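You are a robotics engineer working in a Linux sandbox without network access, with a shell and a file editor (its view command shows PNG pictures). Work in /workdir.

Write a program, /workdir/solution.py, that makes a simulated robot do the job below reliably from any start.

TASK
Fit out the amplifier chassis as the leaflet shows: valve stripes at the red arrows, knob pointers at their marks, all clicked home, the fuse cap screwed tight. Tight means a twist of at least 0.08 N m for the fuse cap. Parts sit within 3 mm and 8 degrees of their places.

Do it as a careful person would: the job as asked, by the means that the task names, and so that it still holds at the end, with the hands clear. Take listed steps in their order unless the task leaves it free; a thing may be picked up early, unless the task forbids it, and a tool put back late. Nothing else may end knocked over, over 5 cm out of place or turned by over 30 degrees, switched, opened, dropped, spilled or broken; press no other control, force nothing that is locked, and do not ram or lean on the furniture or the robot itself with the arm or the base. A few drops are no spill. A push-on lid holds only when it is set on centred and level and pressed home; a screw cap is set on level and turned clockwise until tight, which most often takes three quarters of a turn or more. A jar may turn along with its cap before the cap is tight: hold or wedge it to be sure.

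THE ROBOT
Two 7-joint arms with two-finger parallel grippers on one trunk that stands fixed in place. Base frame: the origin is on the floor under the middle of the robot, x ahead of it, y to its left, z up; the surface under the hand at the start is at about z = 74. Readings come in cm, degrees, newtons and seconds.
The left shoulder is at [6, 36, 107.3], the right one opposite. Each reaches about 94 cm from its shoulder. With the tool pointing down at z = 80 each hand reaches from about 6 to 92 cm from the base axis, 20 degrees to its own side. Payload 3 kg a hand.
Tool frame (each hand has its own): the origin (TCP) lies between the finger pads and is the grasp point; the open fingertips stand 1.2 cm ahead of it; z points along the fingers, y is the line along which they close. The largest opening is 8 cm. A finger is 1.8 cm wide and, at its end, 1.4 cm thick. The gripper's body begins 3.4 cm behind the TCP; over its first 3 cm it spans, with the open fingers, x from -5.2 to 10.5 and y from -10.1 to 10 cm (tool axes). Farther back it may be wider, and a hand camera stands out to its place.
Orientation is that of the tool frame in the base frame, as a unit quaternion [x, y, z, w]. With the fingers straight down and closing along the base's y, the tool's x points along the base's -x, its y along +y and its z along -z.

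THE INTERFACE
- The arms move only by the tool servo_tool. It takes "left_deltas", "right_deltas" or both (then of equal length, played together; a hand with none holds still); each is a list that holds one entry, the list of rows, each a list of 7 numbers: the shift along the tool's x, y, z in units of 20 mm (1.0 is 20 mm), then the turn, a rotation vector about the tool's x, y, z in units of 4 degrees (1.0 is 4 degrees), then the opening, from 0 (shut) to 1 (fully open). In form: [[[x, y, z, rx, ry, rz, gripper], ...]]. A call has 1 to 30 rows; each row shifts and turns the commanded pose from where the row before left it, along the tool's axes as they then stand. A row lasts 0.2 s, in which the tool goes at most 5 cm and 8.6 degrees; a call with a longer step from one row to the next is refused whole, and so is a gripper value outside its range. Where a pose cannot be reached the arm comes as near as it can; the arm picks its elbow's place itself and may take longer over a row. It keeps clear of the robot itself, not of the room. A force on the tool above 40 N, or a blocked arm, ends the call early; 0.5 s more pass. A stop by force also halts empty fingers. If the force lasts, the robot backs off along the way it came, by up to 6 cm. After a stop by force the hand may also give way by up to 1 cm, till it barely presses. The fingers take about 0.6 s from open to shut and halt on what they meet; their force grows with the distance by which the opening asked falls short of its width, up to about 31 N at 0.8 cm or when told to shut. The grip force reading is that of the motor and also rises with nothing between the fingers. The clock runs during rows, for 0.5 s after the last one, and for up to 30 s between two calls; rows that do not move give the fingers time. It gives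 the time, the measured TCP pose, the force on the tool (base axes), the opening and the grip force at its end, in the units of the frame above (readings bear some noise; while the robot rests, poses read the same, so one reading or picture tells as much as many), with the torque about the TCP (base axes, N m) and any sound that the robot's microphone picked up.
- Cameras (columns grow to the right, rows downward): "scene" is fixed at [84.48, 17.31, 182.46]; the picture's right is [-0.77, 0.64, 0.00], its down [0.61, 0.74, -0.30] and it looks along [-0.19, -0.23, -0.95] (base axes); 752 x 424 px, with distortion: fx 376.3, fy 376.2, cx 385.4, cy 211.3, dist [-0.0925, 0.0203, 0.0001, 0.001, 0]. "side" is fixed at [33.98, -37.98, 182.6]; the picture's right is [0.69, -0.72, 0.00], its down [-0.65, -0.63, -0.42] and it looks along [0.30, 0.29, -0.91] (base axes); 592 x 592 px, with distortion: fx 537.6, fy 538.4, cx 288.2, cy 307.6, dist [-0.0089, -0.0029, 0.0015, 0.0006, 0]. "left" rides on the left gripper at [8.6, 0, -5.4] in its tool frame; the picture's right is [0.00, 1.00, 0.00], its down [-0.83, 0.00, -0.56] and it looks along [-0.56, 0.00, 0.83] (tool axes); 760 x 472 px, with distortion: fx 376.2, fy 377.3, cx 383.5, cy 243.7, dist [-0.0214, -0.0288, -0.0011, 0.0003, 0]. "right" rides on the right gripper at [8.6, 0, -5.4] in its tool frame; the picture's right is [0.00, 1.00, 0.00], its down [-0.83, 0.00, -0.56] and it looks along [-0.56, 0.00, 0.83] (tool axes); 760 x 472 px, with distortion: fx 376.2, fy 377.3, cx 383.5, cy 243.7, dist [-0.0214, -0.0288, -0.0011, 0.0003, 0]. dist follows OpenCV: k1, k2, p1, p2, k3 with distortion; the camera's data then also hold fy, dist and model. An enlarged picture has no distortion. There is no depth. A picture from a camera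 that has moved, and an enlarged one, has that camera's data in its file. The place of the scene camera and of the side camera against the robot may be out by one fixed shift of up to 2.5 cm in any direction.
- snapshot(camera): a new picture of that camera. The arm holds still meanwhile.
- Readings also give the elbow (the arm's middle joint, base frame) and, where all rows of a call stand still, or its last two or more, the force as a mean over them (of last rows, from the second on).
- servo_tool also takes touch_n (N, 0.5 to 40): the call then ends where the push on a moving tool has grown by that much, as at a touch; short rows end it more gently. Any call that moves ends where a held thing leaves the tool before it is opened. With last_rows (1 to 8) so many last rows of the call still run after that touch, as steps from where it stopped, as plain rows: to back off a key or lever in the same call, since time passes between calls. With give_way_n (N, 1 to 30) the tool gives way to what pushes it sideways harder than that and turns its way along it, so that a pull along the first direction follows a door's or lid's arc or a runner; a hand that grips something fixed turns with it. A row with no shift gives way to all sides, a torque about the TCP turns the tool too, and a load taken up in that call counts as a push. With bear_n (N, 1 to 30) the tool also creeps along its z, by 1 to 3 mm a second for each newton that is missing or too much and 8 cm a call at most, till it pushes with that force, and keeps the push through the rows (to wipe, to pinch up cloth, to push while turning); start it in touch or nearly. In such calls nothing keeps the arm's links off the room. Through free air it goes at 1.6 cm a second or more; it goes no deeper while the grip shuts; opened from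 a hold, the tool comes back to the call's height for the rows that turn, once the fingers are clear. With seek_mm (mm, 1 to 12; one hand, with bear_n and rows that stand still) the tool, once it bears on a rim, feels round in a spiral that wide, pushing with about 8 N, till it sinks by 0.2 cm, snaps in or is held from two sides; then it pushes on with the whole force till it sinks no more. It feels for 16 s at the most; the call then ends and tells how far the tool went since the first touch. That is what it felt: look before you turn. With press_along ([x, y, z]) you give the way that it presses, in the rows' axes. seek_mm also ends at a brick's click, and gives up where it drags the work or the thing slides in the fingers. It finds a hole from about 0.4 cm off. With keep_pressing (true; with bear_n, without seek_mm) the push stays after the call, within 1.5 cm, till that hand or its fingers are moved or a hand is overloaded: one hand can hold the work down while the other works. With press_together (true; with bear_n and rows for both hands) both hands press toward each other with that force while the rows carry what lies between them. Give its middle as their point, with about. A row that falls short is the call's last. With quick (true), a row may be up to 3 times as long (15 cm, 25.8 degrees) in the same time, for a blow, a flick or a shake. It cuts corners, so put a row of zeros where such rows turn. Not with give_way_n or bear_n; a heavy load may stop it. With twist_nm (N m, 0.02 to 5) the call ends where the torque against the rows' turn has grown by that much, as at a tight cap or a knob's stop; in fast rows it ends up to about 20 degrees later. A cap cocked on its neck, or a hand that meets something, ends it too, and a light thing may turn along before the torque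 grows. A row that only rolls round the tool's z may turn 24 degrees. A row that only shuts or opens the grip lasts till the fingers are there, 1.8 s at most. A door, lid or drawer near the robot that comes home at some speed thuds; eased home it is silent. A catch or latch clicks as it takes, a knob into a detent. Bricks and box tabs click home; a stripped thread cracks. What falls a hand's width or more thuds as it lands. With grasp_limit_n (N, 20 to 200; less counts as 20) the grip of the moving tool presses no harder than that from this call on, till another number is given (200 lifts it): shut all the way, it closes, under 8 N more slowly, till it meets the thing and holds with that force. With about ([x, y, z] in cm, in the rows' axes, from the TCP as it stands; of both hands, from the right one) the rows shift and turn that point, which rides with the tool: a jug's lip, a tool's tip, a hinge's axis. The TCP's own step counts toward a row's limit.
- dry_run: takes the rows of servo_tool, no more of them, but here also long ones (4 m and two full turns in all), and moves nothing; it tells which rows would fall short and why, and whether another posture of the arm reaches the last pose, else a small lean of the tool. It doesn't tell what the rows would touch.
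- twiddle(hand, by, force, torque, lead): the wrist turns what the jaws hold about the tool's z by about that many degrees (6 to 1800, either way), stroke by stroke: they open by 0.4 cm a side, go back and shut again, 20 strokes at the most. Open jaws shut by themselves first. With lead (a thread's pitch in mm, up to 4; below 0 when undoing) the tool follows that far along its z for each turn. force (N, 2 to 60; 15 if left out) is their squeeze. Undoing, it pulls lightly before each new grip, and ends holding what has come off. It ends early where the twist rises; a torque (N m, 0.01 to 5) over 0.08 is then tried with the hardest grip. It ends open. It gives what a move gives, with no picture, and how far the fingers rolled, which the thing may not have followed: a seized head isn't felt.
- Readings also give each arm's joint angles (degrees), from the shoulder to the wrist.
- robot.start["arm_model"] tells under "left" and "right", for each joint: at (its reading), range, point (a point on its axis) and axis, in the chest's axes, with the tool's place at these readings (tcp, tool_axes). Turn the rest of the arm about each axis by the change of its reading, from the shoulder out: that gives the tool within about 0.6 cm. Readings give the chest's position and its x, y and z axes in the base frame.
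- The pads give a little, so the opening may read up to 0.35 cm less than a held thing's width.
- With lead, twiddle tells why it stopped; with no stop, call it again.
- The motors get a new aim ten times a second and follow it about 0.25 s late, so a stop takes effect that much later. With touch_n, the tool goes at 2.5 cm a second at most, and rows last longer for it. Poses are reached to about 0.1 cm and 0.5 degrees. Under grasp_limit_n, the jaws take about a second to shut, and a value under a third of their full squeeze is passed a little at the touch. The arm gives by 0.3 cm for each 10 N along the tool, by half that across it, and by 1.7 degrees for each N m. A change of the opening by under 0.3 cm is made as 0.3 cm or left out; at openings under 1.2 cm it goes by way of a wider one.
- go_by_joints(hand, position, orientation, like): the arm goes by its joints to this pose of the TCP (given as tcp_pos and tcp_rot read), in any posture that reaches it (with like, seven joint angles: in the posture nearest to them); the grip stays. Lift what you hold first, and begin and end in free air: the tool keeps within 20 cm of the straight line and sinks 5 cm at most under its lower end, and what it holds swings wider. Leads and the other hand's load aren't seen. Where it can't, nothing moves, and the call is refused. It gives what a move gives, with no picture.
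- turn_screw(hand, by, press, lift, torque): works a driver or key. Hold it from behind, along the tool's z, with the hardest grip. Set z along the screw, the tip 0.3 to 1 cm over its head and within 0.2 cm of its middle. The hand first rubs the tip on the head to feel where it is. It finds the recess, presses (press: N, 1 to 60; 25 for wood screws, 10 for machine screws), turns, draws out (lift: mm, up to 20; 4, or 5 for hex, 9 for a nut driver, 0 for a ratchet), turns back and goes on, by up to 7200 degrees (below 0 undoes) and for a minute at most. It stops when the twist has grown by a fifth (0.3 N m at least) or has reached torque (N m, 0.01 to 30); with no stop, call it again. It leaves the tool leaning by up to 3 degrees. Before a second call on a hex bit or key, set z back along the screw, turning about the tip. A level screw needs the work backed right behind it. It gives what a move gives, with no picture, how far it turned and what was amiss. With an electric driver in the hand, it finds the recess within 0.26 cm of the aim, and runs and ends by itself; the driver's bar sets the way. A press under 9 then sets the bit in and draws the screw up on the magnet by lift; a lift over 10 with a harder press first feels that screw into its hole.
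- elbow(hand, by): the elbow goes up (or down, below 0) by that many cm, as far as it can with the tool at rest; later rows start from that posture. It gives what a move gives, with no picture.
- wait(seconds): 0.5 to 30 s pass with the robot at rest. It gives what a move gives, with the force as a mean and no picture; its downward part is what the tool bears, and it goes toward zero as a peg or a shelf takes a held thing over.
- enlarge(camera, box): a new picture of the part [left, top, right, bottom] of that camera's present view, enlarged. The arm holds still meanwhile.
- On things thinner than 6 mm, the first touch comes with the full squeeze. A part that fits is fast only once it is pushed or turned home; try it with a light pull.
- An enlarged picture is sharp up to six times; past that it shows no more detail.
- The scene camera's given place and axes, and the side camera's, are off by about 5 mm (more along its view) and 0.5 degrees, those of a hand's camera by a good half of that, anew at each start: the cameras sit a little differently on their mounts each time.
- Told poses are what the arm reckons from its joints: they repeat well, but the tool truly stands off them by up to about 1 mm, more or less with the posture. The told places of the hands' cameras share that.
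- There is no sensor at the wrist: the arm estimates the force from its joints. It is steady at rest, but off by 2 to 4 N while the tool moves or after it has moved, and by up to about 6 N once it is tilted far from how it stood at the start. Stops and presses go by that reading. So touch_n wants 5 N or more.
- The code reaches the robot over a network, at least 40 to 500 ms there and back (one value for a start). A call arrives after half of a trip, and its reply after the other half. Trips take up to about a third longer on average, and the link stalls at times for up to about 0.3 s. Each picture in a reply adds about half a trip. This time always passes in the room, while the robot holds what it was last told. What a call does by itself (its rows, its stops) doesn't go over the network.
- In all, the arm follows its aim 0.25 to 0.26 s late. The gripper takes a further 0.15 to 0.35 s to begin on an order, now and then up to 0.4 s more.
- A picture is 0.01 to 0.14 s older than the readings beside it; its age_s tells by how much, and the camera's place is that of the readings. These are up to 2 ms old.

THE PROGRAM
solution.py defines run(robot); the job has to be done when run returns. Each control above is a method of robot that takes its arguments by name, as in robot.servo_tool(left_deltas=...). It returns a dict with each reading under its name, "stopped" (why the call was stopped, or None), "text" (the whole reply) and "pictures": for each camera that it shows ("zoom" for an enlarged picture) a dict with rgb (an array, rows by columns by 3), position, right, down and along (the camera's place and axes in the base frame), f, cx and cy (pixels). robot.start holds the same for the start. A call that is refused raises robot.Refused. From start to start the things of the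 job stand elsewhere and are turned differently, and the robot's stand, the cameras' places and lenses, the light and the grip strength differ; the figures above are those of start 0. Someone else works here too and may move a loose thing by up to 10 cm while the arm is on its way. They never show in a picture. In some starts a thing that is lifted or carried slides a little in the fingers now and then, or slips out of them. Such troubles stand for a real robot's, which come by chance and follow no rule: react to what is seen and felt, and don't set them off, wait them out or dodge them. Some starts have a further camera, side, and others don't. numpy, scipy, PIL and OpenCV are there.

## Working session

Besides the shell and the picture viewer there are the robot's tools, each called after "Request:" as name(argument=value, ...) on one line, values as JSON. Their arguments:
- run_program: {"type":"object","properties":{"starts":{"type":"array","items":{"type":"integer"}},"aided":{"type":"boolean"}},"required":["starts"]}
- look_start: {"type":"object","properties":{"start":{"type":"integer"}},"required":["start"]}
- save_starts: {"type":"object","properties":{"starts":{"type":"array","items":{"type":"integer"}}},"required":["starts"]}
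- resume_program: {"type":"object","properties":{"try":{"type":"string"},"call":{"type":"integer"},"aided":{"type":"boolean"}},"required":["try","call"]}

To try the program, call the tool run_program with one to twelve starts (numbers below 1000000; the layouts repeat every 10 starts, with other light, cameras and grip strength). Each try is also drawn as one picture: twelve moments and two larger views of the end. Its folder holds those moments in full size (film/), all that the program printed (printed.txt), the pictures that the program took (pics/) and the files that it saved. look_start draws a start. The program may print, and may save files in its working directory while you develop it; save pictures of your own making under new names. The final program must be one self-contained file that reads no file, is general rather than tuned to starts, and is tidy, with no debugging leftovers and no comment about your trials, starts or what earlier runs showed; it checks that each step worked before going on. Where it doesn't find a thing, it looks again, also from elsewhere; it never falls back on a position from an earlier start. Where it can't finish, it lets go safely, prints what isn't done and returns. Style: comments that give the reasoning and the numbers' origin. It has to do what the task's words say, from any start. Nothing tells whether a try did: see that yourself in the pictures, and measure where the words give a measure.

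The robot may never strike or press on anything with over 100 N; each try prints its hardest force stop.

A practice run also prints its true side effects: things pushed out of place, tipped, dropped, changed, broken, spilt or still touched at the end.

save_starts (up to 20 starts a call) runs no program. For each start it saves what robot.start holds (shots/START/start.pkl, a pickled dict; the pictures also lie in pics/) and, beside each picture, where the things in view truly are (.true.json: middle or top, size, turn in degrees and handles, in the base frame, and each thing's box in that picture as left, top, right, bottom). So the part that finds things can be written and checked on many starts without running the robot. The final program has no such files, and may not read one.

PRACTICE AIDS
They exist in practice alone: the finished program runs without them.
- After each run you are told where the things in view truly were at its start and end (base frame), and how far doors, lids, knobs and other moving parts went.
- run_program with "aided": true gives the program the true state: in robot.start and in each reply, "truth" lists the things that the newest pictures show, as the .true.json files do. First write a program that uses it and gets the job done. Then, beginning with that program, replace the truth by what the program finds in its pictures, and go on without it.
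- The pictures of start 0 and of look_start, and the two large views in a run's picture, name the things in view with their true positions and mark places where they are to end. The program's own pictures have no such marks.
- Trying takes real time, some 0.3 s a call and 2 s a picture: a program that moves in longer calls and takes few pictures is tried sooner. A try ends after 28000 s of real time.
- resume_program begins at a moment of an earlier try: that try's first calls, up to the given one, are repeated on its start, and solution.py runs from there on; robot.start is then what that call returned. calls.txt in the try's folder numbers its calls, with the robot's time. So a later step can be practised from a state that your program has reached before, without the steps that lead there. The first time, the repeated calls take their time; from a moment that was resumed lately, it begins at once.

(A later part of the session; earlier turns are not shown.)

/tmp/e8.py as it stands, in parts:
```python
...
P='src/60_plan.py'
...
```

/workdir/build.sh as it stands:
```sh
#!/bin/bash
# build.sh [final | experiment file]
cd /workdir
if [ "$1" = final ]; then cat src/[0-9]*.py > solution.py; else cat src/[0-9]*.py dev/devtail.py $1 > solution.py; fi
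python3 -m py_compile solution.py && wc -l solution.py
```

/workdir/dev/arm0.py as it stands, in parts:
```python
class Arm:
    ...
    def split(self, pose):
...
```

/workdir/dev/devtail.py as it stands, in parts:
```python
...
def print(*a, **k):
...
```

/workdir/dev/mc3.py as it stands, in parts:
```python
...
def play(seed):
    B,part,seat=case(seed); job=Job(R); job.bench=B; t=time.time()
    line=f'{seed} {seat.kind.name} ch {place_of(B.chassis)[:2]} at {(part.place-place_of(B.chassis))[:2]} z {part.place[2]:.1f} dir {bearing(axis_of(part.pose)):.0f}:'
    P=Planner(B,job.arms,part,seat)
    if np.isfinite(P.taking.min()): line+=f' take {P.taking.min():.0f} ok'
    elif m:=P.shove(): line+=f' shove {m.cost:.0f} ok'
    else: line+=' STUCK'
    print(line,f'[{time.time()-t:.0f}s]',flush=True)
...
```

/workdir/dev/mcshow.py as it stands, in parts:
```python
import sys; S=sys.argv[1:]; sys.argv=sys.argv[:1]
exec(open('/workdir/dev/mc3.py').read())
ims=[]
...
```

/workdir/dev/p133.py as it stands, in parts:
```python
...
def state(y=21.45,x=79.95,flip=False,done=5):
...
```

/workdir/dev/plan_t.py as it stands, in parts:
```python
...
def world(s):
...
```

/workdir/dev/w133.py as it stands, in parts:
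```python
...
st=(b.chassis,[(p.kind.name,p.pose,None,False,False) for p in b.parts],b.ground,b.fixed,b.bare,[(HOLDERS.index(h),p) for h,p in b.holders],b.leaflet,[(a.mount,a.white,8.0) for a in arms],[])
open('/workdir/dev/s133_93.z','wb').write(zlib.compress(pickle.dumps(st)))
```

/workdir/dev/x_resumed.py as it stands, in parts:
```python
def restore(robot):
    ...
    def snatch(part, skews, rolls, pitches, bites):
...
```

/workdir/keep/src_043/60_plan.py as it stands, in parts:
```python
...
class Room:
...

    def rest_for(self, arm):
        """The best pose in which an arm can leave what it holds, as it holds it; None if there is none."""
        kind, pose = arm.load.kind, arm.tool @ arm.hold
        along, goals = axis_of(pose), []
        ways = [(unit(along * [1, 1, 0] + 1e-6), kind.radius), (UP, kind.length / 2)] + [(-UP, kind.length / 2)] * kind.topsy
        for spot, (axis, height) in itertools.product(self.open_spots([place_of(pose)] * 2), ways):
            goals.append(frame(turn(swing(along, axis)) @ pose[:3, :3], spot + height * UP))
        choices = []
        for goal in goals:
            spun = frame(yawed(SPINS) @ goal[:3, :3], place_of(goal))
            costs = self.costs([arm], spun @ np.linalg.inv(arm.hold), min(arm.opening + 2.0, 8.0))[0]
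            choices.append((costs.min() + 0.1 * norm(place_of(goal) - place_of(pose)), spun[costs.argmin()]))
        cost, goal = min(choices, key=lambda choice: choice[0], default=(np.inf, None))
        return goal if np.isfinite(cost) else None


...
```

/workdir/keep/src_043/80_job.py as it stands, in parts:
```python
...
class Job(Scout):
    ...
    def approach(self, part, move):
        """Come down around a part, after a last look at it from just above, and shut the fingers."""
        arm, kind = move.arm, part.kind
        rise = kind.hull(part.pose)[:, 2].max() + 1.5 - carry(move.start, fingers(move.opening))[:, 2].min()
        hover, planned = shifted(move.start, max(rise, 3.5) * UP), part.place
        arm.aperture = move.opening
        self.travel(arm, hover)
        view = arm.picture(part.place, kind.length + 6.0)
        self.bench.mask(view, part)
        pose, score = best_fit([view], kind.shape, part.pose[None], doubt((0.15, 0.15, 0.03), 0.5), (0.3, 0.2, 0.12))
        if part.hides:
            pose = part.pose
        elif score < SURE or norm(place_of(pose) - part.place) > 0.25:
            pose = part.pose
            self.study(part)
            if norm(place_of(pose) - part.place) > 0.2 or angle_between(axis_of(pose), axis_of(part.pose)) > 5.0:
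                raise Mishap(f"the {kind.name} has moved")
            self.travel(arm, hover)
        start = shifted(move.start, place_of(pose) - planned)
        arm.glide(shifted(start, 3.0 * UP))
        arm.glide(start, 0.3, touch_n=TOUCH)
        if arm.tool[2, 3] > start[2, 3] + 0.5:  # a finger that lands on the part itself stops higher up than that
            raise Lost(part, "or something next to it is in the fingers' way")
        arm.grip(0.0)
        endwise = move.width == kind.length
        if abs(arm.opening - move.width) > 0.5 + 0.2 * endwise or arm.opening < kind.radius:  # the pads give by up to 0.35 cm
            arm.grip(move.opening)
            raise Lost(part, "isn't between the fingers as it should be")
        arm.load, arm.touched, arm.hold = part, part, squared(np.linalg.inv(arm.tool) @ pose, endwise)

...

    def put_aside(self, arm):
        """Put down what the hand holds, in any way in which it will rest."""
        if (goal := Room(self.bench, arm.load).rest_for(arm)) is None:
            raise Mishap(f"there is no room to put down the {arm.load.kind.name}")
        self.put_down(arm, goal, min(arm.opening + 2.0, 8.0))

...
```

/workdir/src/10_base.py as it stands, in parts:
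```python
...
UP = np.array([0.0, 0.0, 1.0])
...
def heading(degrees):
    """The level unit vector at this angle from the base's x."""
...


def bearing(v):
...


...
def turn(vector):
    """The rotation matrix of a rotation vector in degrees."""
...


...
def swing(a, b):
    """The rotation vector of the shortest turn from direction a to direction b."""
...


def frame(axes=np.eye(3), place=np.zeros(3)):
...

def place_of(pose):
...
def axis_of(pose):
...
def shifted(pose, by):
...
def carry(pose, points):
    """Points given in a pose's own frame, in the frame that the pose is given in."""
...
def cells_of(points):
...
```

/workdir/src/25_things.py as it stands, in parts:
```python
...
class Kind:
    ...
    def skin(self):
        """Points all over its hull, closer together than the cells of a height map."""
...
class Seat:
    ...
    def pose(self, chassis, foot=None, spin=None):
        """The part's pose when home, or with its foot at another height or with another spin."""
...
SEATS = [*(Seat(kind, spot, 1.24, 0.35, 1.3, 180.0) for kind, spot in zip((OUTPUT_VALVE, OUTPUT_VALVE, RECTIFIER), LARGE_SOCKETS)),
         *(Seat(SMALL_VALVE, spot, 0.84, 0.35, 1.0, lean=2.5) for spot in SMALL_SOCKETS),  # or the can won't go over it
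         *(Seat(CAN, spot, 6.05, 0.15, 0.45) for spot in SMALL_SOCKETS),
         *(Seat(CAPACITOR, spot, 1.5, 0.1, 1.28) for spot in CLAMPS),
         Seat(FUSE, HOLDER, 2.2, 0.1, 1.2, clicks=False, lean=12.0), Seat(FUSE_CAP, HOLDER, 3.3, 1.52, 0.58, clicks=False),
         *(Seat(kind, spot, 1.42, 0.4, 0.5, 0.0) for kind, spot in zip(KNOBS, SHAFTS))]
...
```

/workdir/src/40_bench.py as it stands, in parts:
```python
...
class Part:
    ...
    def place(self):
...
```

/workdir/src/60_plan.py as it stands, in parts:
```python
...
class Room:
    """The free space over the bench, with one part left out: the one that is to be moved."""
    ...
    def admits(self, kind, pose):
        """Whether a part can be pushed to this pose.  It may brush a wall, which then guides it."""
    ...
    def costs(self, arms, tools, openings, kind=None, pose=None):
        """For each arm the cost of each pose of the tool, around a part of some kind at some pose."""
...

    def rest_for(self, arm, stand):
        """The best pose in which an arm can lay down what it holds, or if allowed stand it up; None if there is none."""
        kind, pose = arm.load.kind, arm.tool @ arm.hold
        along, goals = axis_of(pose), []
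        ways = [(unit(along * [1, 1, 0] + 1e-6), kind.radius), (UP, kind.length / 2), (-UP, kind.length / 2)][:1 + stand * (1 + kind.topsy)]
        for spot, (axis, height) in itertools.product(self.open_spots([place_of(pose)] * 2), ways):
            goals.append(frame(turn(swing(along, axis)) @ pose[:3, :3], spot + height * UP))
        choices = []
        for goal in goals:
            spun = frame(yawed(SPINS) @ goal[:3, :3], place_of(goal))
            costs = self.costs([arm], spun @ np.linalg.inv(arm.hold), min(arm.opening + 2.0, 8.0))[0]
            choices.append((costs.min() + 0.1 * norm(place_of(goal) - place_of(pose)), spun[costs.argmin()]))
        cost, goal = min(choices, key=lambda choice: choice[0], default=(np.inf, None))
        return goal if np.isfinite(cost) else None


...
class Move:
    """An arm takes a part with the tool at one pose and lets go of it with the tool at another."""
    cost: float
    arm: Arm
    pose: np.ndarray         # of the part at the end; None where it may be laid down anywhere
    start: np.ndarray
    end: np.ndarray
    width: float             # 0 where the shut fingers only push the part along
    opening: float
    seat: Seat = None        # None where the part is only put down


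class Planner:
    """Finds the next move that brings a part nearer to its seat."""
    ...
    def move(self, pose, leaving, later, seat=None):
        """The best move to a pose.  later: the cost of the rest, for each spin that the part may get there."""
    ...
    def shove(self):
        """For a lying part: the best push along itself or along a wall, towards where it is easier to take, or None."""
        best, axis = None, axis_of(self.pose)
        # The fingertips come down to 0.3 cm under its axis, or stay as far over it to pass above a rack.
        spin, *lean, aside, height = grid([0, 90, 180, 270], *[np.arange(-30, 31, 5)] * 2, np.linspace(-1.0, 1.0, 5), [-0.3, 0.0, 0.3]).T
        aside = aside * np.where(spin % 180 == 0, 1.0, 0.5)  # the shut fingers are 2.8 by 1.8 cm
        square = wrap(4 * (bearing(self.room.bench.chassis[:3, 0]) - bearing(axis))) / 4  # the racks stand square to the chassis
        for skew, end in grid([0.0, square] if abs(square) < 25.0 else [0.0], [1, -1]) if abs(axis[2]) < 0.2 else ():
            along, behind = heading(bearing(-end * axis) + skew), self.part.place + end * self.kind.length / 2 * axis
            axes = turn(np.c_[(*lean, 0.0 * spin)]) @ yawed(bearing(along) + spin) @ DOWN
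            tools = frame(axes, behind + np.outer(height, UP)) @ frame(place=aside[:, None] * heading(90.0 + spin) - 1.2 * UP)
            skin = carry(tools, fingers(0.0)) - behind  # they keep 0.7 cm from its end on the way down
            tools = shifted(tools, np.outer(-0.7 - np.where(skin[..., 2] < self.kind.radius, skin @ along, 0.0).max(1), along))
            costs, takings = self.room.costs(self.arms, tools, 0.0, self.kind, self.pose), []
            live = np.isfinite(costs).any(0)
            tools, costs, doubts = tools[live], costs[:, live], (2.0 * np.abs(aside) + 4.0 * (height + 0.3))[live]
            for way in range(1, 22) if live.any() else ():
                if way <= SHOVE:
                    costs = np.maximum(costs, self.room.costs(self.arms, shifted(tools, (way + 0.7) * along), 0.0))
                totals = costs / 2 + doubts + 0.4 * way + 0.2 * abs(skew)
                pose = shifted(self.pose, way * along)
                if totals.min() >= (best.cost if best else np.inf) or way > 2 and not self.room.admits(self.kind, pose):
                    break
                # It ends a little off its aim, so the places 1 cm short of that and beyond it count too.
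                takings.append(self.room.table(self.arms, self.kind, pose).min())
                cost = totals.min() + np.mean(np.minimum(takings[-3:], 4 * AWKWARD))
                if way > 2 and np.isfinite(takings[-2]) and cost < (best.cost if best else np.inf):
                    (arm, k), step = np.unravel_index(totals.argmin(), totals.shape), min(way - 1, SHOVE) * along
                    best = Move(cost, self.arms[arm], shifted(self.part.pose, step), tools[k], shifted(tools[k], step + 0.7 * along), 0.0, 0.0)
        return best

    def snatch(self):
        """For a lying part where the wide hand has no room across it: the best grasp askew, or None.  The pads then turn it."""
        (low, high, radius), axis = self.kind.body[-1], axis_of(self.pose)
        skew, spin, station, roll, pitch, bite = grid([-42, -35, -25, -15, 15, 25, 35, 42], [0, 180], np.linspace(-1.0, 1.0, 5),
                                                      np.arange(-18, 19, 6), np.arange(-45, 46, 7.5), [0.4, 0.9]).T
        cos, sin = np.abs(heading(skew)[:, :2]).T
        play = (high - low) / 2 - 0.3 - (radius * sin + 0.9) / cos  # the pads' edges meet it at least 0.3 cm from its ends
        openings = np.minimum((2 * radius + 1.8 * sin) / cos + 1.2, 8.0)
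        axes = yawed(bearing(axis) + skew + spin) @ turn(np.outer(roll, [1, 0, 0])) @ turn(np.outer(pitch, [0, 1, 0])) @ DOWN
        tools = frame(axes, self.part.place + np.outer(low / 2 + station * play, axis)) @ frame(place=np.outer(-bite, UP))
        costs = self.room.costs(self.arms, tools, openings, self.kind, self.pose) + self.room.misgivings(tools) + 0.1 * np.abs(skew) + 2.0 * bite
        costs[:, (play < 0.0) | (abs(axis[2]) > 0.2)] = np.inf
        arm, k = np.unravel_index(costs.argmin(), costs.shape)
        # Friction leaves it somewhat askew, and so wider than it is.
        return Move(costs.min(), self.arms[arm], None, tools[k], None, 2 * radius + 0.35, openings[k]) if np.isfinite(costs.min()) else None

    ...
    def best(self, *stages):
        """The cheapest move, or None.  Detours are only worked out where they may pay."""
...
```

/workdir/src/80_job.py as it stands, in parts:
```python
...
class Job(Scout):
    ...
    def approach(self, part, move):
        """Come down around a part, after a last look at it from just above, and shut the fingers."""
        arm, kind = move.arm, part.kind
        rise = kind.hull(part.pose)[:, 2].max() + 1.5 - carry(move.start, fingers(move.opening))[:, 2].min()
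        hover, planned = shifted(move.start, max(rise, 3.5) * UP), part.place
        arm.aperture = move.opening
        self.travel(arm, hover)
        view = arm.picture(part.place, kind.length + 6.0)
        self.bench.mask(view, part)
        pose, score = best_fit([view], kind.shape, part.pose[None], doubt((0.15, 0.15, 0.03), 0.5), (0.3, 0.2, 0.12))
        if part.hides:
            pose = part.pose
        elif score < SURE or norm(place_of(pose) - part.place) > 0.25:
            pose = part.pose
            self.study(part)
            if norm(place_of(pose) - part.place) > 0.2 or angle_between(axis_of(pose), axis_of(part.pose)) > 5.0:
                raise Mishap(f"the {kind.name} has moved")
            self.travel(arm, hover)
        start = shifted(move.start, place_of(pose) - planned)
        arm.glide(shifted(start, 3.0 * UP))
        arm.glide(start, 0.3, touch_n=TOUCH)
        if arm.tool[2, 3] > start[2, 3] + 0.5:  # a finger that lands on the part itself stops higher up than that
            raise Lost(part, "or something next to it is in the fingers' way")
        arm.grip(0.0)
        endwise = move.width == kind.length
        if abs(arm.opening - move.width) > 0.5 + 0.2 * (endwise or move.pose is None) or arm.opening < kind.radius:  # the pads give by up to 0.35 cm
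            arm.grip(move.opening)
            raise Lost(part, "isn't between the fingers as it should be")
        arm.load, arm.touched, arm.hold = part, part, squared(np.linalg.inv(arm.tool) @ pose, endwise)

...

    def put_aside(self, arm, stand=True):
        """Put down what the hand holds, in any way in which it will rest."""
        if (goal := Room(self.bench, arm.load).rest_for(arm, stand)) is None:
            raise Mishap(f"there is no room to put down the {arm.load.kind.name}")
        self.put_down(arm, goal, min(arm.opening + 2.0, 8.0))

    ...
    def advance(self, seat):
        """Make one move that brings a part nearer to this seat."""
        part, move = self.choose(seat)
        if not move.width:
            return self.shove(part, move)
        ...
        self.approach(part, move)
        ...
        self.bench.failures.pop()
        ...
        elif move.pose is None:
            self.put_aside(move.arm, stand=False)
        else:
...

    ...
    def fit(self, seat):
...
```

```bash
cd /workdir && export OMP_NUM_THREADS=1 && python3 - <<'EOF'
s=open('src/60_plan.py').read()
s=s.replace('''    def rest_for(self, arm, stand):
        """The best pose in which an arm can lay down what it holds, or if allowed stand it up; None if there is none."""''','''    def rest_for(self, arm):
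        """The best pose in which an arm can leave what it holds, as it holds it; None if there is none."""''')
s=s.replace("(UP, kind.length / 2), (-UP, kind.length / 2)][:1 + stand * (1 + kind.topsy)]","(UP, kind.length / 2)] + [(-UP, kind.length / 2)] * kind.topsy")
s=s.replace("None where it may be laid down anywhere","None where it may be put down anywhere")
s=s.replace("        # Friction leaves it somewhat askew, and so wider than it is.\n","").replace("2 * radius + 0.35, openings[k]","2 * radius, openings[k]")
s=s.replace('''                pose = shifted(self.pose, way * along)
                if totals.min() >= (best.cost if best else np.inf) or way > 2 and not self.room.admits(self.kind, pose):
                    break
''','''                pose = shifted(self.pose, way * along)
                if totals.min() >= (best.cost if best else np.inf) or way > 2 and not self.room.admits(self.kind, shifted(pose, -0.5 * along)):
                    break
''')
open('src/60_plan.py','w').write(s)
s=open('src/80_job.py').read()
s=s.replace("0.5 + 0.2 * (endwise or move.pose is None) or","0.5 + 0.2 * endwise or")
s=s.replace("def put_aside(self, arm, stand=True):","def put_aside(self, arm):").replace("rest_for(arm, stand)","rest_for(arm)").replace("self.put_aside(move.arm, stand=False)","self.put_aside(move.arm)")
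open('src/80_job.py','w').write(s)
s=open('dev/mc3.py').read()
s=s.replace("    else: line+=' STUCK'","    elif m:=P.snatch(): line+=f' snatch {m.cost:.0f} ok'\n    else: line+=' STUCK'")
open('dev/mc3.py','w').write(s)
EOF
diff -r keep/src_043 src; python3 dev/mc3.py 166 170 354 558 702 426 178 278 > /tmp/a.txt & python3 dev/mc3.py 466 26 470 530 289 585 541; wait; cat /tmp/a.txt
cat > /tmp/t.py <<'EOF'
import sys; sys.argv=['x','1']
exec(open('/workdir/dev/p133.py').read())
import zlib
old=pickle.loads(zlib.decompress(open('/workdir/dev/s133_93.z','rb').read()))
job,sv=state(21.45,79.95); b=job.bench
st=(b.chassis,[(p.kind.name,p.pose,SEATS.index(p.seat) if p.seat else None,p.fast,p.fast) for p in b.parts],*old[2:])
open('/workdir/dev/s133_304.z','wb').write(zlib.compress(pickle.dumps(st)))
EOF
python3 /tmp/t.py; cat > dev/x_gap.py <<'EOF'


def experiment(robot):
    job = restore(robot)
    job.fit(SEATS[5])
    builtins.print(open('log.txt').read()[:3500])
EOF
python3 dev/mkresume.py 133 dev/s133_304.z dev/x_gap.py && ./build.sh dev/x_resumed.py
```

```text
diff -r keep/src_043/60_plan.py src/60_plan.py
112a113,120
>     def misgivings(self, tools):
>         """A cost for each pose of the tool that is like one at which a grasp went wrong, as it is likely to do so again."""
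>         costs = 0.0
>         for failure in self.bench.failures:
>             unlike = norm(place_of(tools) - place_of(failure)) + angle_between(axis_of(tools), axis_of(failure)) / 10.0
>             costs += DETOUR * np.exp(-unlike ** 2) * dot(tools[..., :3, 1], failure[:3, 1]) ** 8
>         return costs
> 
117,121c125
<         costs = self.costs(arms, tools, grasps.openings, kind, pose) + grasps.costs / 2
<         for failure in self.bench.failures:  # what went wrong once is likely to do so again
<             unlike = norm(place_of(tools) - place_of(failure)) + angle_between(axis_of(tools), axis_of(failure)) / 10.0
<             costs += DETOUR * np.exp(-unlike ** 2) * dot(tools[..., :3, 1], failure[:3, 1]) ** 8
<         return costs
---
>         return self.costs(arms, tools, grasps.openings, kind, pose) + grasps.costs / 2 + self.misgivings(tools)
186c190
<     pose: np.ndarray         # of the part at the end
---
>     pose: np.ndarray         # of the part at the end; None where it may be put down anywhere
276c280,281
<         spin, *lean, aside = grid([0, 90, 180, 270], *[np.arange(-30, 31, 5)] * 2, np.linspace(-1.0, 1.0, 5)).T
---
>         # The fingertips come down to 0.3 cm under its axis, or stay as far over it to pass above a rack.
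>         spin, *lean, aside, height = grid([0, 90, 180, 270], *[np.arange(-30, 31, 5)] * 2, np.linspace(-1.0, 1.0, 5), [-0.3, 0.0, 0.3]).T
280,282c285
<             along = heading(bearing(-end * axis) + skew)
<             # The fingertips come down to 0.3 cm under its axis, with 0.7 cm to spare behind it.
<             tips = self.part.place + end * self.kind.length / 2 * axis - 0.3 * UP
---
>             along, behind = heading(bearing(-end * axis) + skew), self.part.place + end * self.kind.length / 2 * axis
284,286c287,289
<             tools = frame(axes, tips) @ frame(place=aside[:, None] * heading(90.0 + spin) - 1.2 * UP)
<             skin = carry(tools, fingers(0.0)) - tips
<             tools = shifted(tools, np.outer(-0.7 - np.where(skin[..., 2] < self.kind.radius + 0.3, skin @ along, 0.0).max(1), along))
---
>             tools = frame(axes, behind + np.outer(height, UP)) @ frame(place=aside[:, None] * heading(90.0 + spin) - 1.2 * UP)
>             skin = carry(tools, fingers(0.0)) - behind  # they keep 0.7 cm from its end on the way down
>             tools = shifted(tools, np.outer(-0.7 - np.where(skin[..., 2] < self.kind.radius, skin @ along, 0.0).max(1), along))
288c291,293
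<             for way in range(1, 22):
---
>             live = np.isfinite(costs).any(0)
>             tools, costs, doubts = tools[live], costs[:, live], (2.0 * np.abs(aside) + 4.0 * (height + 0.3))[live]
>             for way in range(1, 22) if live.any() else ():
291c296
<                 totals = costs / 2 + 2.0 * np.abs(aside) + 0.4 * way + 0.2 * abs(skew)
---
>                 totals = costs / 2 + doubts + 0.4 * way + 0.2 * abs(skew)
293c298
<                 if totals.min() >= (best.cost if best else np.inf) or way > 2 and not self.room.admits(self.kind, pose):
---
>                 if totals.min() >= (best.cost if best else np.inf) or way > 2 and not self.room.admits(self.kind, shifted(pose, -0.5 * along)):
301a307,321
> 
>     def snatch(self):
>         """For a lying part where the wide hand has no room across it: the best grasp askew, or None.  The pads then turn it."""
>         (low, high, radius), axis = self.kind.body[-1], axis_of(self.pose)
>         skew, spin, station, roll, pitch, bite = grid([-42, -35, -25, -15, 15, 25, 35, 42], [0, 180], np.linspace(-1.0, 1.0, 5),
>                                                       np.arange(-18, 19, 6), np.arange(-45, 46, 7.5), [0.4, 0.9]).T
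>         cos, sin = np.abs(heading(skew)[:, :2]).T
>         play = (high - low) / 2 - 0.3 - (radius * sin + 0.9) / cos  # the pads' edges meet it at least 0.3 cm from its ends
>         openings = np.minimum((2 * radius + 1.8 * sin) / cos + 1.2, 8.0)
>         axes = yawed(bearing(axis) + skew + spin) @ turn(np.outer(roll, [1, 0, 0])) @ turn(np.outer(pitch, [0, 1, 0])) @ DOWN
>         tools = frame(axes, self.part.place + np.outer(low / 2 + station * play, axis)) @ frame(place=np.outer(-bite, UP))
>         costs = self.room.costs(self.arms, tools, openings, self.kind, self.pose) + self.room.misgivings(tools) + 0.1 * np.abs(skew) + 2.0 * bite
>         costs[:, (play < 0.0) | (abs(axis[2]) > 0.2)] = np.inf
>         arm, k = np.unravel_index(costs.argmin(), costs.shape)
>         return Move(costs.min(), self.arms[arm], None, tools[k], None, 2 * radius, openings[k]) if np.isfinite(costs.min()) else None
diff -r keep/src_043/80_job.py src/80_job.py
242a243,244
>         if move := planner.snatch():
>             return part, move
264a267,268
>         elif move.pose is None:
>             self.put_aside(move.arm)
466 screening can ch [71.4  8.9] at [ 14.  -17.9] z 76.2 dir 66: STUCK [3s]
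26 screening can ch [71.5 -6.1] at [ 10.3 -19.8] z 76.2 dir 108: snatch 7 ok [3s]
470 screening can ch [71.5 -6.1] at [ 12.7 -20.6] z 76.2 dir 33: snatch 9 ok [2s]
530 screening can ch [71.5 -1.1] at [ 14.  -18.2] z 76.2 dir 91: STUCK [7s]
289 small valve ch [ 71.6 -10.9] at [ 4.1 19.4] z 75.8 dir -59: STUCK [1s]
585 small valve ch [ 66.5 -11. ] at [ 3.7 21.6] z 75.8 dir -81: shove 27 ok [2s]
541 small valve ch [76.5 -1.1] at [ 3.5 21.4] z 75.8 dir 90: STUCK [3s]
166 screening can ch [ 71.5 -11.1] at [ 12.7 -18.2] z 76.2 dir 37: snatch 15 ok [2s]
170 screening can ch [ 71.5 -10.9] at [ 12.5 -17.1] z 76.2 dir 72: STUCK [3s]
354 screening can ch [ 71.5 -10.9] at [ 11.8 -19.8] z 76.2 dir 19: snatch 10 ok [3s]
558 screening can ch [ 76.5 -11. ] at [ 12.6 -18.7] z 76.3 dir 39: snatch 13 ok [2s]
702 screening can ch [ 66.5 -11. ] at [ 11.8 -18.3] z 76.2 dir 38: snatch 10 ok [2s]
426 screening can ch [66.5 -1.1] at [ 11.8 -20.2] z 76.3 dir 27: snatch 8 ok [1s]
178 screening can ch [71.4  8.9] at [ 12.9 -22.1] z 76.2 dir 12: snatch 9 ok [3s]
278 screening can ch [71.4  8.9] at [ 12.7 -20.1] z 76.2 dir 7: snatch 10 ok [3s]
2290 solution.py
```

Request:
resume_program(try="043_start133", call=304, aided=true)

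```text
start 133: the program ran to its end; ended at 1100 s after 64 calls; force stops 0; side effects: none; picture: runs/048_start133/film.png
truly, at the start (base frame, cm): amplifier chassis middle [76.5, -1.0, 80.1], turned -90.0 degrees; glass fuse middle [76.0, -40.0, 76.4], turned -90.0 degrees; small valve middle [76.0, 36.0, 78.1], turned -90.0 degrees; screening can middle [80.9, -26.2, 76.2], turned -21.0 degrees; small valve middle [76.0, 29.0, 78.1], turned -90.0 degrees; screening can middle [86.5, -31.0, 78.0], turned -90.0 degrees; small valve middle [80.2, 24.5, 75.8], turned 89.0 degrees; screening can middle [86.5, -38.0, 78.0], turned -90.0 degrees; output valve middle [85.0, 29.0, 79.7], turned -65.0 degrees; output valve middle [89.8, 23.1, 76.3], turned -87.0 degrees; rectifier valve middle [85.0, 36.0, 78.9], turned -55.0 degrees; filter capacitor middle [73.3, -23.5, 76.5], turned 49.0 degrees; filter capacitor middle [67.4, -24.1, 76.5], turned -5.0 degrees; red pointer knob middle [68.9, -36.7, 75.7], turned 161.0 degrees; blue pointer knob middle [67.0, 22.0, 75.7], turned -115.0 degrees; green pointer knob middle [65.3, 39.3, 75.7], turned -107.0 degrees
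truly, at the end (base frame, cm): amplifier chassis middle [76.5, -1.0, 80.1], turned -90.0 degrees; glass fuse middle [76.0, -40.0, 76.4], turned -90.0 degrees; small valve middle [74.6, 5.5, 82.5], turned -140.0 degrees; screening can middle [80.9, -26.6, 76.1], turned -90.0 degrees; small valve middle [74.7, 11.5, 82.4], turned -90.0 degrees; screening can middle [86.5, -31.0, 78.0], turned -90.0 degrees; small valve middle [74.7, -0.5, 82.4], turned -2.0 degrees; screening can middle [86.5, -38.0, 78.0], turned -90.0 degrees; output valve middle [81.9, 11.5, 84.3], turned -91.0 degrees; output valve middle [82.0, 5.0, 84.3], turned -90.0 degrees; rectifier valve middle [82.0, -1.4, 83.5], turned -90.0 degrees; filter capacitor middle [73.3, -23.4, 76.6], turned 96.0 degrees; filter capacitor middle [67.5, -24.2, 76.6], turned -10.0 degrees; red pointer knob middle [68.9, -36.7, 75.7], turned 161.0 degrees; blue pointer knob middle [67.0, 22.0, 75.7], turned -115.0 degrees; green pointer knob middle [65.3, 39.3, 75.7], turned -107.0 degrees
 l {'touch_n': 20.0} p=[80.06, 27.01, 77.74] F=[-1.3, 0.1, 0.0] o=5.45 g=33.4
  held #21 score 0.91 shift [0.02 0.08 0.02] spin -0.0 at [49.87  0.02 76.66] | truth small valve [49.9, -0.1, 76.7] tilt 90 yaw 180.0
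    #22 t=982 l {'touch_n': 5.0} p=[49.74, -0.09, 75.32] F=[-1.2, 0.7, -0.5] o=5.45 g=34.0 stopped in row 25 (left hand): the force on the tool changed by as much as was asked; the commanded pose now lies on the row's line, as far along as the tool got
  study #24-28 small valve views 2 score 0.93 [49.87 -0.06 74.96] tilt 90.1/-90 spin -0.2 marked False moved [ 0.01 -0.02 -0.03]  | truth small valve [49.9, -0.2, 75.0] tilt 90 yaw 180.0
  move #28 left cost 17.0 lean 45/45 w 2.0 op 4.0 from [49.87 -1.66 75.7 ] to [50.05  0.7  78.44] 
  hover #30 score 0.95 shift [0.01 0.1  0.01]
    #32 t=1014 l {'touch_n': 7.0} p=[49.86, -1.48, 75.7] F=[-1.6, -0.2, -0.3] o=3.97 g=0.0
  gripped #33 o=1.92 hold [0.56 0.   1.58]
    #34 t=1017 l {'touch_n': 20.0} p=[49.82, -1.5, 77.31] F=[-2.8, -1.1, -2.2] o=1.92 g=33.6
  held #36 score 0.76 shift [-0.01 -0.04 -0.02] spin -0.0 at [49.82  0.03 78.69] | truth small valve [49.9, 0.0, 78.9] tilt 0 yaw 149.0
    #37 t=1030 l {'touch_n': 5.0} p=[50.11, 0.69, 78.13] F=[0.0, 1.6, 0.9] o=1.92 g=34.3 stopped in row 27 (left hand): the force on the tool changed by as much as was asked; the commanded pose now lies on the row's line, as far along as the tool got
  study #39-43 small valve views 2 score 0.93 [49.89  0.19 76.84] tilt 0.0/39 spin -20.3 marked False moved [0.07 0.16 0.2 ]  | truth small valve [49.9, 0.0, 76.8] tilt 0 yaw 149.0
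  move #43 right cost 2.5 lean 8/8 w 2.0 op 4.0 from [49.89  0.19 78.49] to [74.67 -0.46 84.15] SEAT
  hover #48 score 0.93 shift [ 0.03 -0.06 -0.  ]
    #50 t=1069 r {'touch_n': 7.0} p=[50.04, 0.1, 78.47] F=[0.4, -1.3, -0.4] o=4.0 g=0.0
  gripped #51 o=1.94 hold [ 0.12 -0.    1.65]
    #52 t=1072 r {'touch_n': 20.0} p=[49.98, 0.11, 80.16] F=[1.3, -1.6, -0.6] o=1.94 g=34.0
  held #55 score 0.87 shift [0.01 0.03 0.01] spin -0.0 at [74.61 -0.5  84.33] | truth small valve [74.7, -0.5, 84.4] tilt 0 yaw -1.0
  chassis #55 n 151 (array([ 0.01, -0.02,  0.01]), 0.86)
    #57 t=1084 r {'touch_n': 7.0} p=[74.58, -0.57, 84.77] F=[1.5, -1.3, 0.8] o=1.94 g=34.2 stopped in row 6 (right hand): the force on the tool changed by as much as was asked; the commanded pose now lies on the row's line, as far along as the tool got
    #58 t=1089 r {'touch_
RESULT ++++++------------ troubles 0 t=1100 real=148 calls=64
```

```bash
cd /workdir && export OMP_NUM_THREADS=1 && ./build.sh final && cat > dev/mc4.py <<'EOF'
import sys; S=sys.argv[1:]; sys.argv=sys.argv[:1]
exec(open('/workdir/dev/mc3.py').read())
def case(seed):
    rng=np.random.default_rng(seed)
    B=world(rng.choice(10)); c=place_of(B.chassis)
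    k,origin,(r0,r1)=[(0,(8.5,23),(3,9)),(5,(-0.5,23),(2,8)),(9,(0,-23.5),(2,7)),(10,(0,-23.5),(2,10))][seed%4]
    seat=SEATS[k]; kind=seat.kind; B.parts=[]
    for s in SEATS[:k]: B.parts.append(Part(s.kind,s.pose(B.chassis),s,True))
    part=Part(kind,np.eye(4)); room=Room(B); skin=kind.skin[::5]
    for _ in range(100000):
        a=rng.uniform(0,360); p=c+[*origin,0]+rng.uniform(r0,r1)*heading(a); a+=rng.normal()*rng.choice([15,60])
        tilts=np.arange(55,126,2.0); poses=frame(turn(swing(UP,heading(a)*np.sin(np.radians(tilts))[:,None]+np.outer(np.cos(np.radians(tilts)),UP))),[*p[:2],0])
        pts=carry(poses,skin); z=(room.heights[cells_of(pts)]-pts[...,2]).max(1); i=z.argmin()
        if z[i]<78.2 and 0<i<len(tilts)-1 and (k>8 or abs(tilts[i]-90)>5): break
    part.pose=shifted(poses[i],z[i]*UP); B.parts.append(part)
    return B,part,seat
def play(seed):
    B,part,seat=case(seed); job=Job(R); job.bench=B; t=time.time()
    line=f'{seed} {seat.kind.name} ch {place_of(B.chassis)[:2]} at {(part.place-place_of(B.chassis))[:2]} z {part.place[2]:.1f} dir {bearing(axis_of(part.pose)):.0f} tilt {part.tilt:.0f}:'
    P=Planner(B,job.arms,part,seat)
    if np.isfinite(P.taking.min()): line+=f' take {P.taking.min():.0f} ok'
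    elif m:=P.shove(): line+=f' shove {m.cost:.0f} ok'
    elif m:=P.snatch(): line+=f' snatch {m.cost:.0f} ok'
    else: line+=' STUCK'
    print(line,f'[{time.time()-t:.0f}s]',flush=True)
if __name__=='__main__':
    for a in S:
        for seed in (range(*map(int,a.split(':'))) if ':' in a else [int(a)]): play(seed)
EOF
timeout 500 python3 dev/mc4.py 0:300 > /tmp/m4_0.txt 2>&1 & timeout 500 python3 dev/mc4.py 300:600 > /tmp/m4_1.txt 2>&1; wait; for k in output small filter; do echo $k $(cat /tmp/m4_*.txt | grep -c $k) shove $(cat /tmp/m4_*.txt | grep $k | grep -c shove) snatch $(cat /tmp/m4_*.txt | grep $k | grep -c snatch) stuck $(cat /tmp/m4_*.txt | grep $k | grep -c STUCK); done; cat /tmp/m4_*.txt | grep -v " ok" | sort -k2,2 -k5,5 | cut -c1-160
```

```text
2141 solution.py
output 150 shove 0 snatch 0 stuck 3
small 150 shove 0 snatch 0 stuck 4
filter 300 shove 0 snatch 0 stuck 0
256 output valve ch [ 76.5 -11. ] at [17.4 22.4] z 77.2 dir -38 tilt 79: STUCK [2s]
132 output valve ch [71.5 -6.1] at [11.9 17.3] z 77.2 dir -50 tilt 103: STUCK [1s]
336 output valve ch [76.5 -1.1] at [ 8.3 18.7] z 77.4 dir -18 tilt 103: STUCK [0s]
293 small valve ch [ 66.5 -11. ] at [ 1.6 19.8] z 76.6 dir 25 tilt 69: STUCK [1s]
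477 small valve ch [ 71.6 -10.9] at [-3.2 18.3] z 76.8 dir -148 tilt 111: STUCK [0s]
365 small valve ch [66.5 -1.1] at [ 3.1 19.6] z 76.7 dir -33 tilt 109: STUCK [0s]
13 small valve ch [71.5 -6.1] at [ 6.2 18.8] z 76.9 dir -26 tilt 107: STUCK [0s]
```

```bash
cd /workdir && export OMP_NUM_THREADS=1 && cp src/60_plan.py /tmp/60_plan.bak && sed -i 's/(abs(axis\[2\]) > 0.2)\] = np.inf/(abs(axis[2]) > 0.4)] = np.inf/' src/60_plan.py && python3 dev/mc4.py 256 132 336 293 477 365 13; sed -i 's/if abs(axis\[2\]) < 0.2 else ()/if abs(axis[2]) < 0.4 else ()/' src/60_plan.py && python3 dev/mc4.py 256 132 336 293 477 365 13; cp /tmp/60_plan.bak src/60_plan.py
```

```text
256 output valve ch [ 76.5 -11. ] at [17.4 22.4] z 77.2 dir -38 tilt 79: STUCK [2s]
132 output valve ch [71.5 -6.1] at [11.9 17.3] z 77.2 dir -50 tilt 103: snatch 10 ok [1s]
336 output valve ch [76.5 -1.1] at [ 8.3 18.7] z 77.4 dir -18 tilt 103: STUCK [0s]
293 small valve ch [ 66.5 -11. ] at [ 1.6 19.8] z 76.6 dir 25 tilt 69: snatch 6 ok [0s]
477 small valve ch [ 71.6 -10.9] at [-3.2 18.3] z 76.8 dir -148 tilt 111: snatch 16 ok [0s]
365 small valve ch [66.5 -1.1] at [ 3.1 19.6] z 76.7 dir -33 tilt 109: snatch 7 ok [1s]
13 small valve ch [71.5 -6.1] at [ 6.2 18.8] z 76.9 dir -26 tilt 107: STUCK [0s]
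256 output valve ch [ 76.5 -11. ] at [17.4 22.4] z 77.2 dir -38 tilt 79: STUCK [2s]
132 output valve ch [71.5 -6.1] at [11.9 17.3] z 77.2 dir -50 tilt 103: shove 14 ok [8s]
336 output valve ch [76.5 -1.1] at [ 8.3 18.7] z 77.4 dir -18 tilt 103: shove 12 ok [13s]
293 small valve ch [ 66.5 -11. ] at [ 1.6 19.8] z 76.6 dir 25 tilt 69: shove 12 ok [7s]
477 small valve ch [ 71.6 -10.9] at [-3.2 18.3] z 76.8 dir -148 tilt 111: snatch 16 ok [2s]
365 small valve ch [66.5 -1.1] at [ 3.1 19.6] z 76.7 dir -33 tilt 109: snatch 7 ok [2s]
13 small valve ch [71.5 -6.1] at [ 6.2 18.8] z 76.9 dir -26 tilt 107: shove 22 ok [5s]
```

```bash
cd /workdir && export OMP_NUM_THREADS=1 && python3 - <<'EOF'
s=open('src/60_plan.py').read()
old="        costs[:, (play < 0.0) | (abs(axis[2]) > 0.2)] = np.inf\n"
assert old in s
s=s.replace(old,"        costs[:, (play < 0.0) | (abs(axis[2]) > 0.4)] = np.inf  # it may slope as it does on a rack's edge\n")
open('src/60_plan.py','w').write(s)
EOF
./build.sh final && rm -rf keep/src_049 && cp -r src keep/src_049 && cp solution.py keep/final_049.py && md5sum solution.py && sed -n '/    def shove(self):/,/def away_from/p' solution.py && python3 dev/mc4.py 293
```

```text
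2141 solution.py
62315aeb8ad60243fb3f5329509e81cb  solution.py
    def shove(self):
        """For a lying part: the best push along itself or along a wall, towards where it is easier to take, or None."""
        best, axis = None, axis_of(self.pose)
        # The fingertips come down to 0.3 cm under its axis, or stay as far over it to pass above a rack.
        spin, *lean, aside, height = grid([0, 90, 180, 270], *[np.arange(-30, 31, 5)] * 2, np.linspace(-1.0, 1.0, 5), [-0.3, 0.0, 0.3]).T
        aside = aside * np.where(spin % 180 == 0, 1.0, 0.5)  # the shut fingers are 2.8 by 1.8 cm
        square = wrap(4 * (bearing(self.room.bench.chassis[:3, 0]) - bearing(axis))) / 4  # the racks stand square to the chassis
        for skew, end in grid([0.0, square] if abs(square) < 25.0 else [0.0], [1, -1]) if abs(axis[2]) < 0.2 else ():
            along, behind = heading(bearing(-end * axis) + skew), self.part.place + end * self.kind.length / 2 * axis
            axes = turn(np.c_[(*lean, 0.0 * spin)]) @ yawed(bearing(along) + spin) @ DOWN
            tools = frame(axes, behind + np.outer(height, UP)) @ frame(place=aside[:, None] * heading(90.0 + spin) - 1.2 * UP)
            skin = carry(tools, fingers(0.0)) - behind  # they keep 0.7 cm from its end on the way down
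            tools = shifted(tools, np.outer(-0.7 - np.where(skin[..., 2] < self.kind.radius, skin @ along, 0.0).max(1), along))
            costs, takings = self.room.costs(self.arms, tools, 0.0, self.kind, self.pose), []
            live = np.isfinite(costs).any(0)
            tools, costs, doubts = tools[live], costs[:, live], (2.0 * np.abs(aside) + 4.0 * (height + 0.3))[live]
            for way in range(1, 22) if live.any() else ():
                if way <= SHOVE:
                    costs = np.maximum(costs, self.room.costs(self.arms, shifted(tools, (way + 0.7) * along), 0.0))
                totals = costs / 2 + doubts + 0.4 * way + 0.2 * abs(skew)
                pose = shifted(self.pose, way * along)
                if totals.min() >= (best.cost if best else np.inf) or way > 2 and not self.room.admits(self.kind, shifted(pose, -0.5 * along)):
                    break
                # It ends a little off its aim, so the places 1 cm short of that and beyond it count too.
                takings.append(self.room.table(self.arms, self.kind, pose).min())
                cost = totals.min() + np.mean(np.minimum(takings[-3:], 4 * AWKWARD))
                if way > 2 and np.isfinite(takings[-2]) and cost < (best.cost if best else np.inf):
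                    (arm, k), step = np.unravel_index(totals.argmin(), totals.shape), min(way - 1, SHOVE) * along
                    best = Move(cost, self.arms[arm], shifted(self.part.pose, step), tools[k], shifted(tools[k], step + 0.7 * along), 0.0, 0.0)
        return best

    def snatch(self):
        """For a lying part where the wide hand has no room across it: the best grasp askew, or None.  The pads then turn it."""
        (low, high, radius), axis = self.kind.body[-1], axis_of(self.pose)
        skew, spin, station, roll, pitch, bite = grid([-42, -35, -25, -15, 15, 25, 35, 42], [0, 180], np.linspace(-1.0, 1.0, 5),
                                                      np.arange(-18, 19, 6), np.arange(-45, 46, 7.5), [0.4, 0.9]).T
        cos, sin = np.abs(heading(skew)[:, :2]).T
        play = (high - low) / 2 - 0.3 - (radius * sin + 0.9) / cos  # the pads' edges meet it at least 0.3 cm from its ends
        openings = np.minimum((2 * radius + 1.8 * sin) / cos + 1.2, 8.0)
        axes = yawed(bearing(axis) + skew + spin) @ turn(np.outer(roll, [1, 0, 0])) @ turn(np.outer(pitch, [0, 1, 0])) @ DOWN
        tools = frame(axes, self.part.place + np.outer(low / 2 + station * play, axis)) @ frame(place=np.outer(-bite, UP))
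        costs = self.room.costs(self.arms, tools, openings, self.kind, self.pose) + self.room.misgivings(tools) + 0.1 * np.abs(skew) + 2.0 * bite
        costs[:, (play < 0.0) | (abs(axis[2]) > 0.4)] = np.inf  # it may slope as it does on a rack's edge
        arm, k = np.unravel_index(costs.argmin(), costs.shape)
        return Move(costs.min(), self.arms[arm], None, tools[k], None, 2 * radius, openings[k]) if np.isfinite(costs.min()) else None

    def away_from(self, place):
293 small valve ch [ 66.5 -11. ] at [ 1.6 19.8] z 76.6 dir 25 tilt 69: snatch 6 ok [1s]
```

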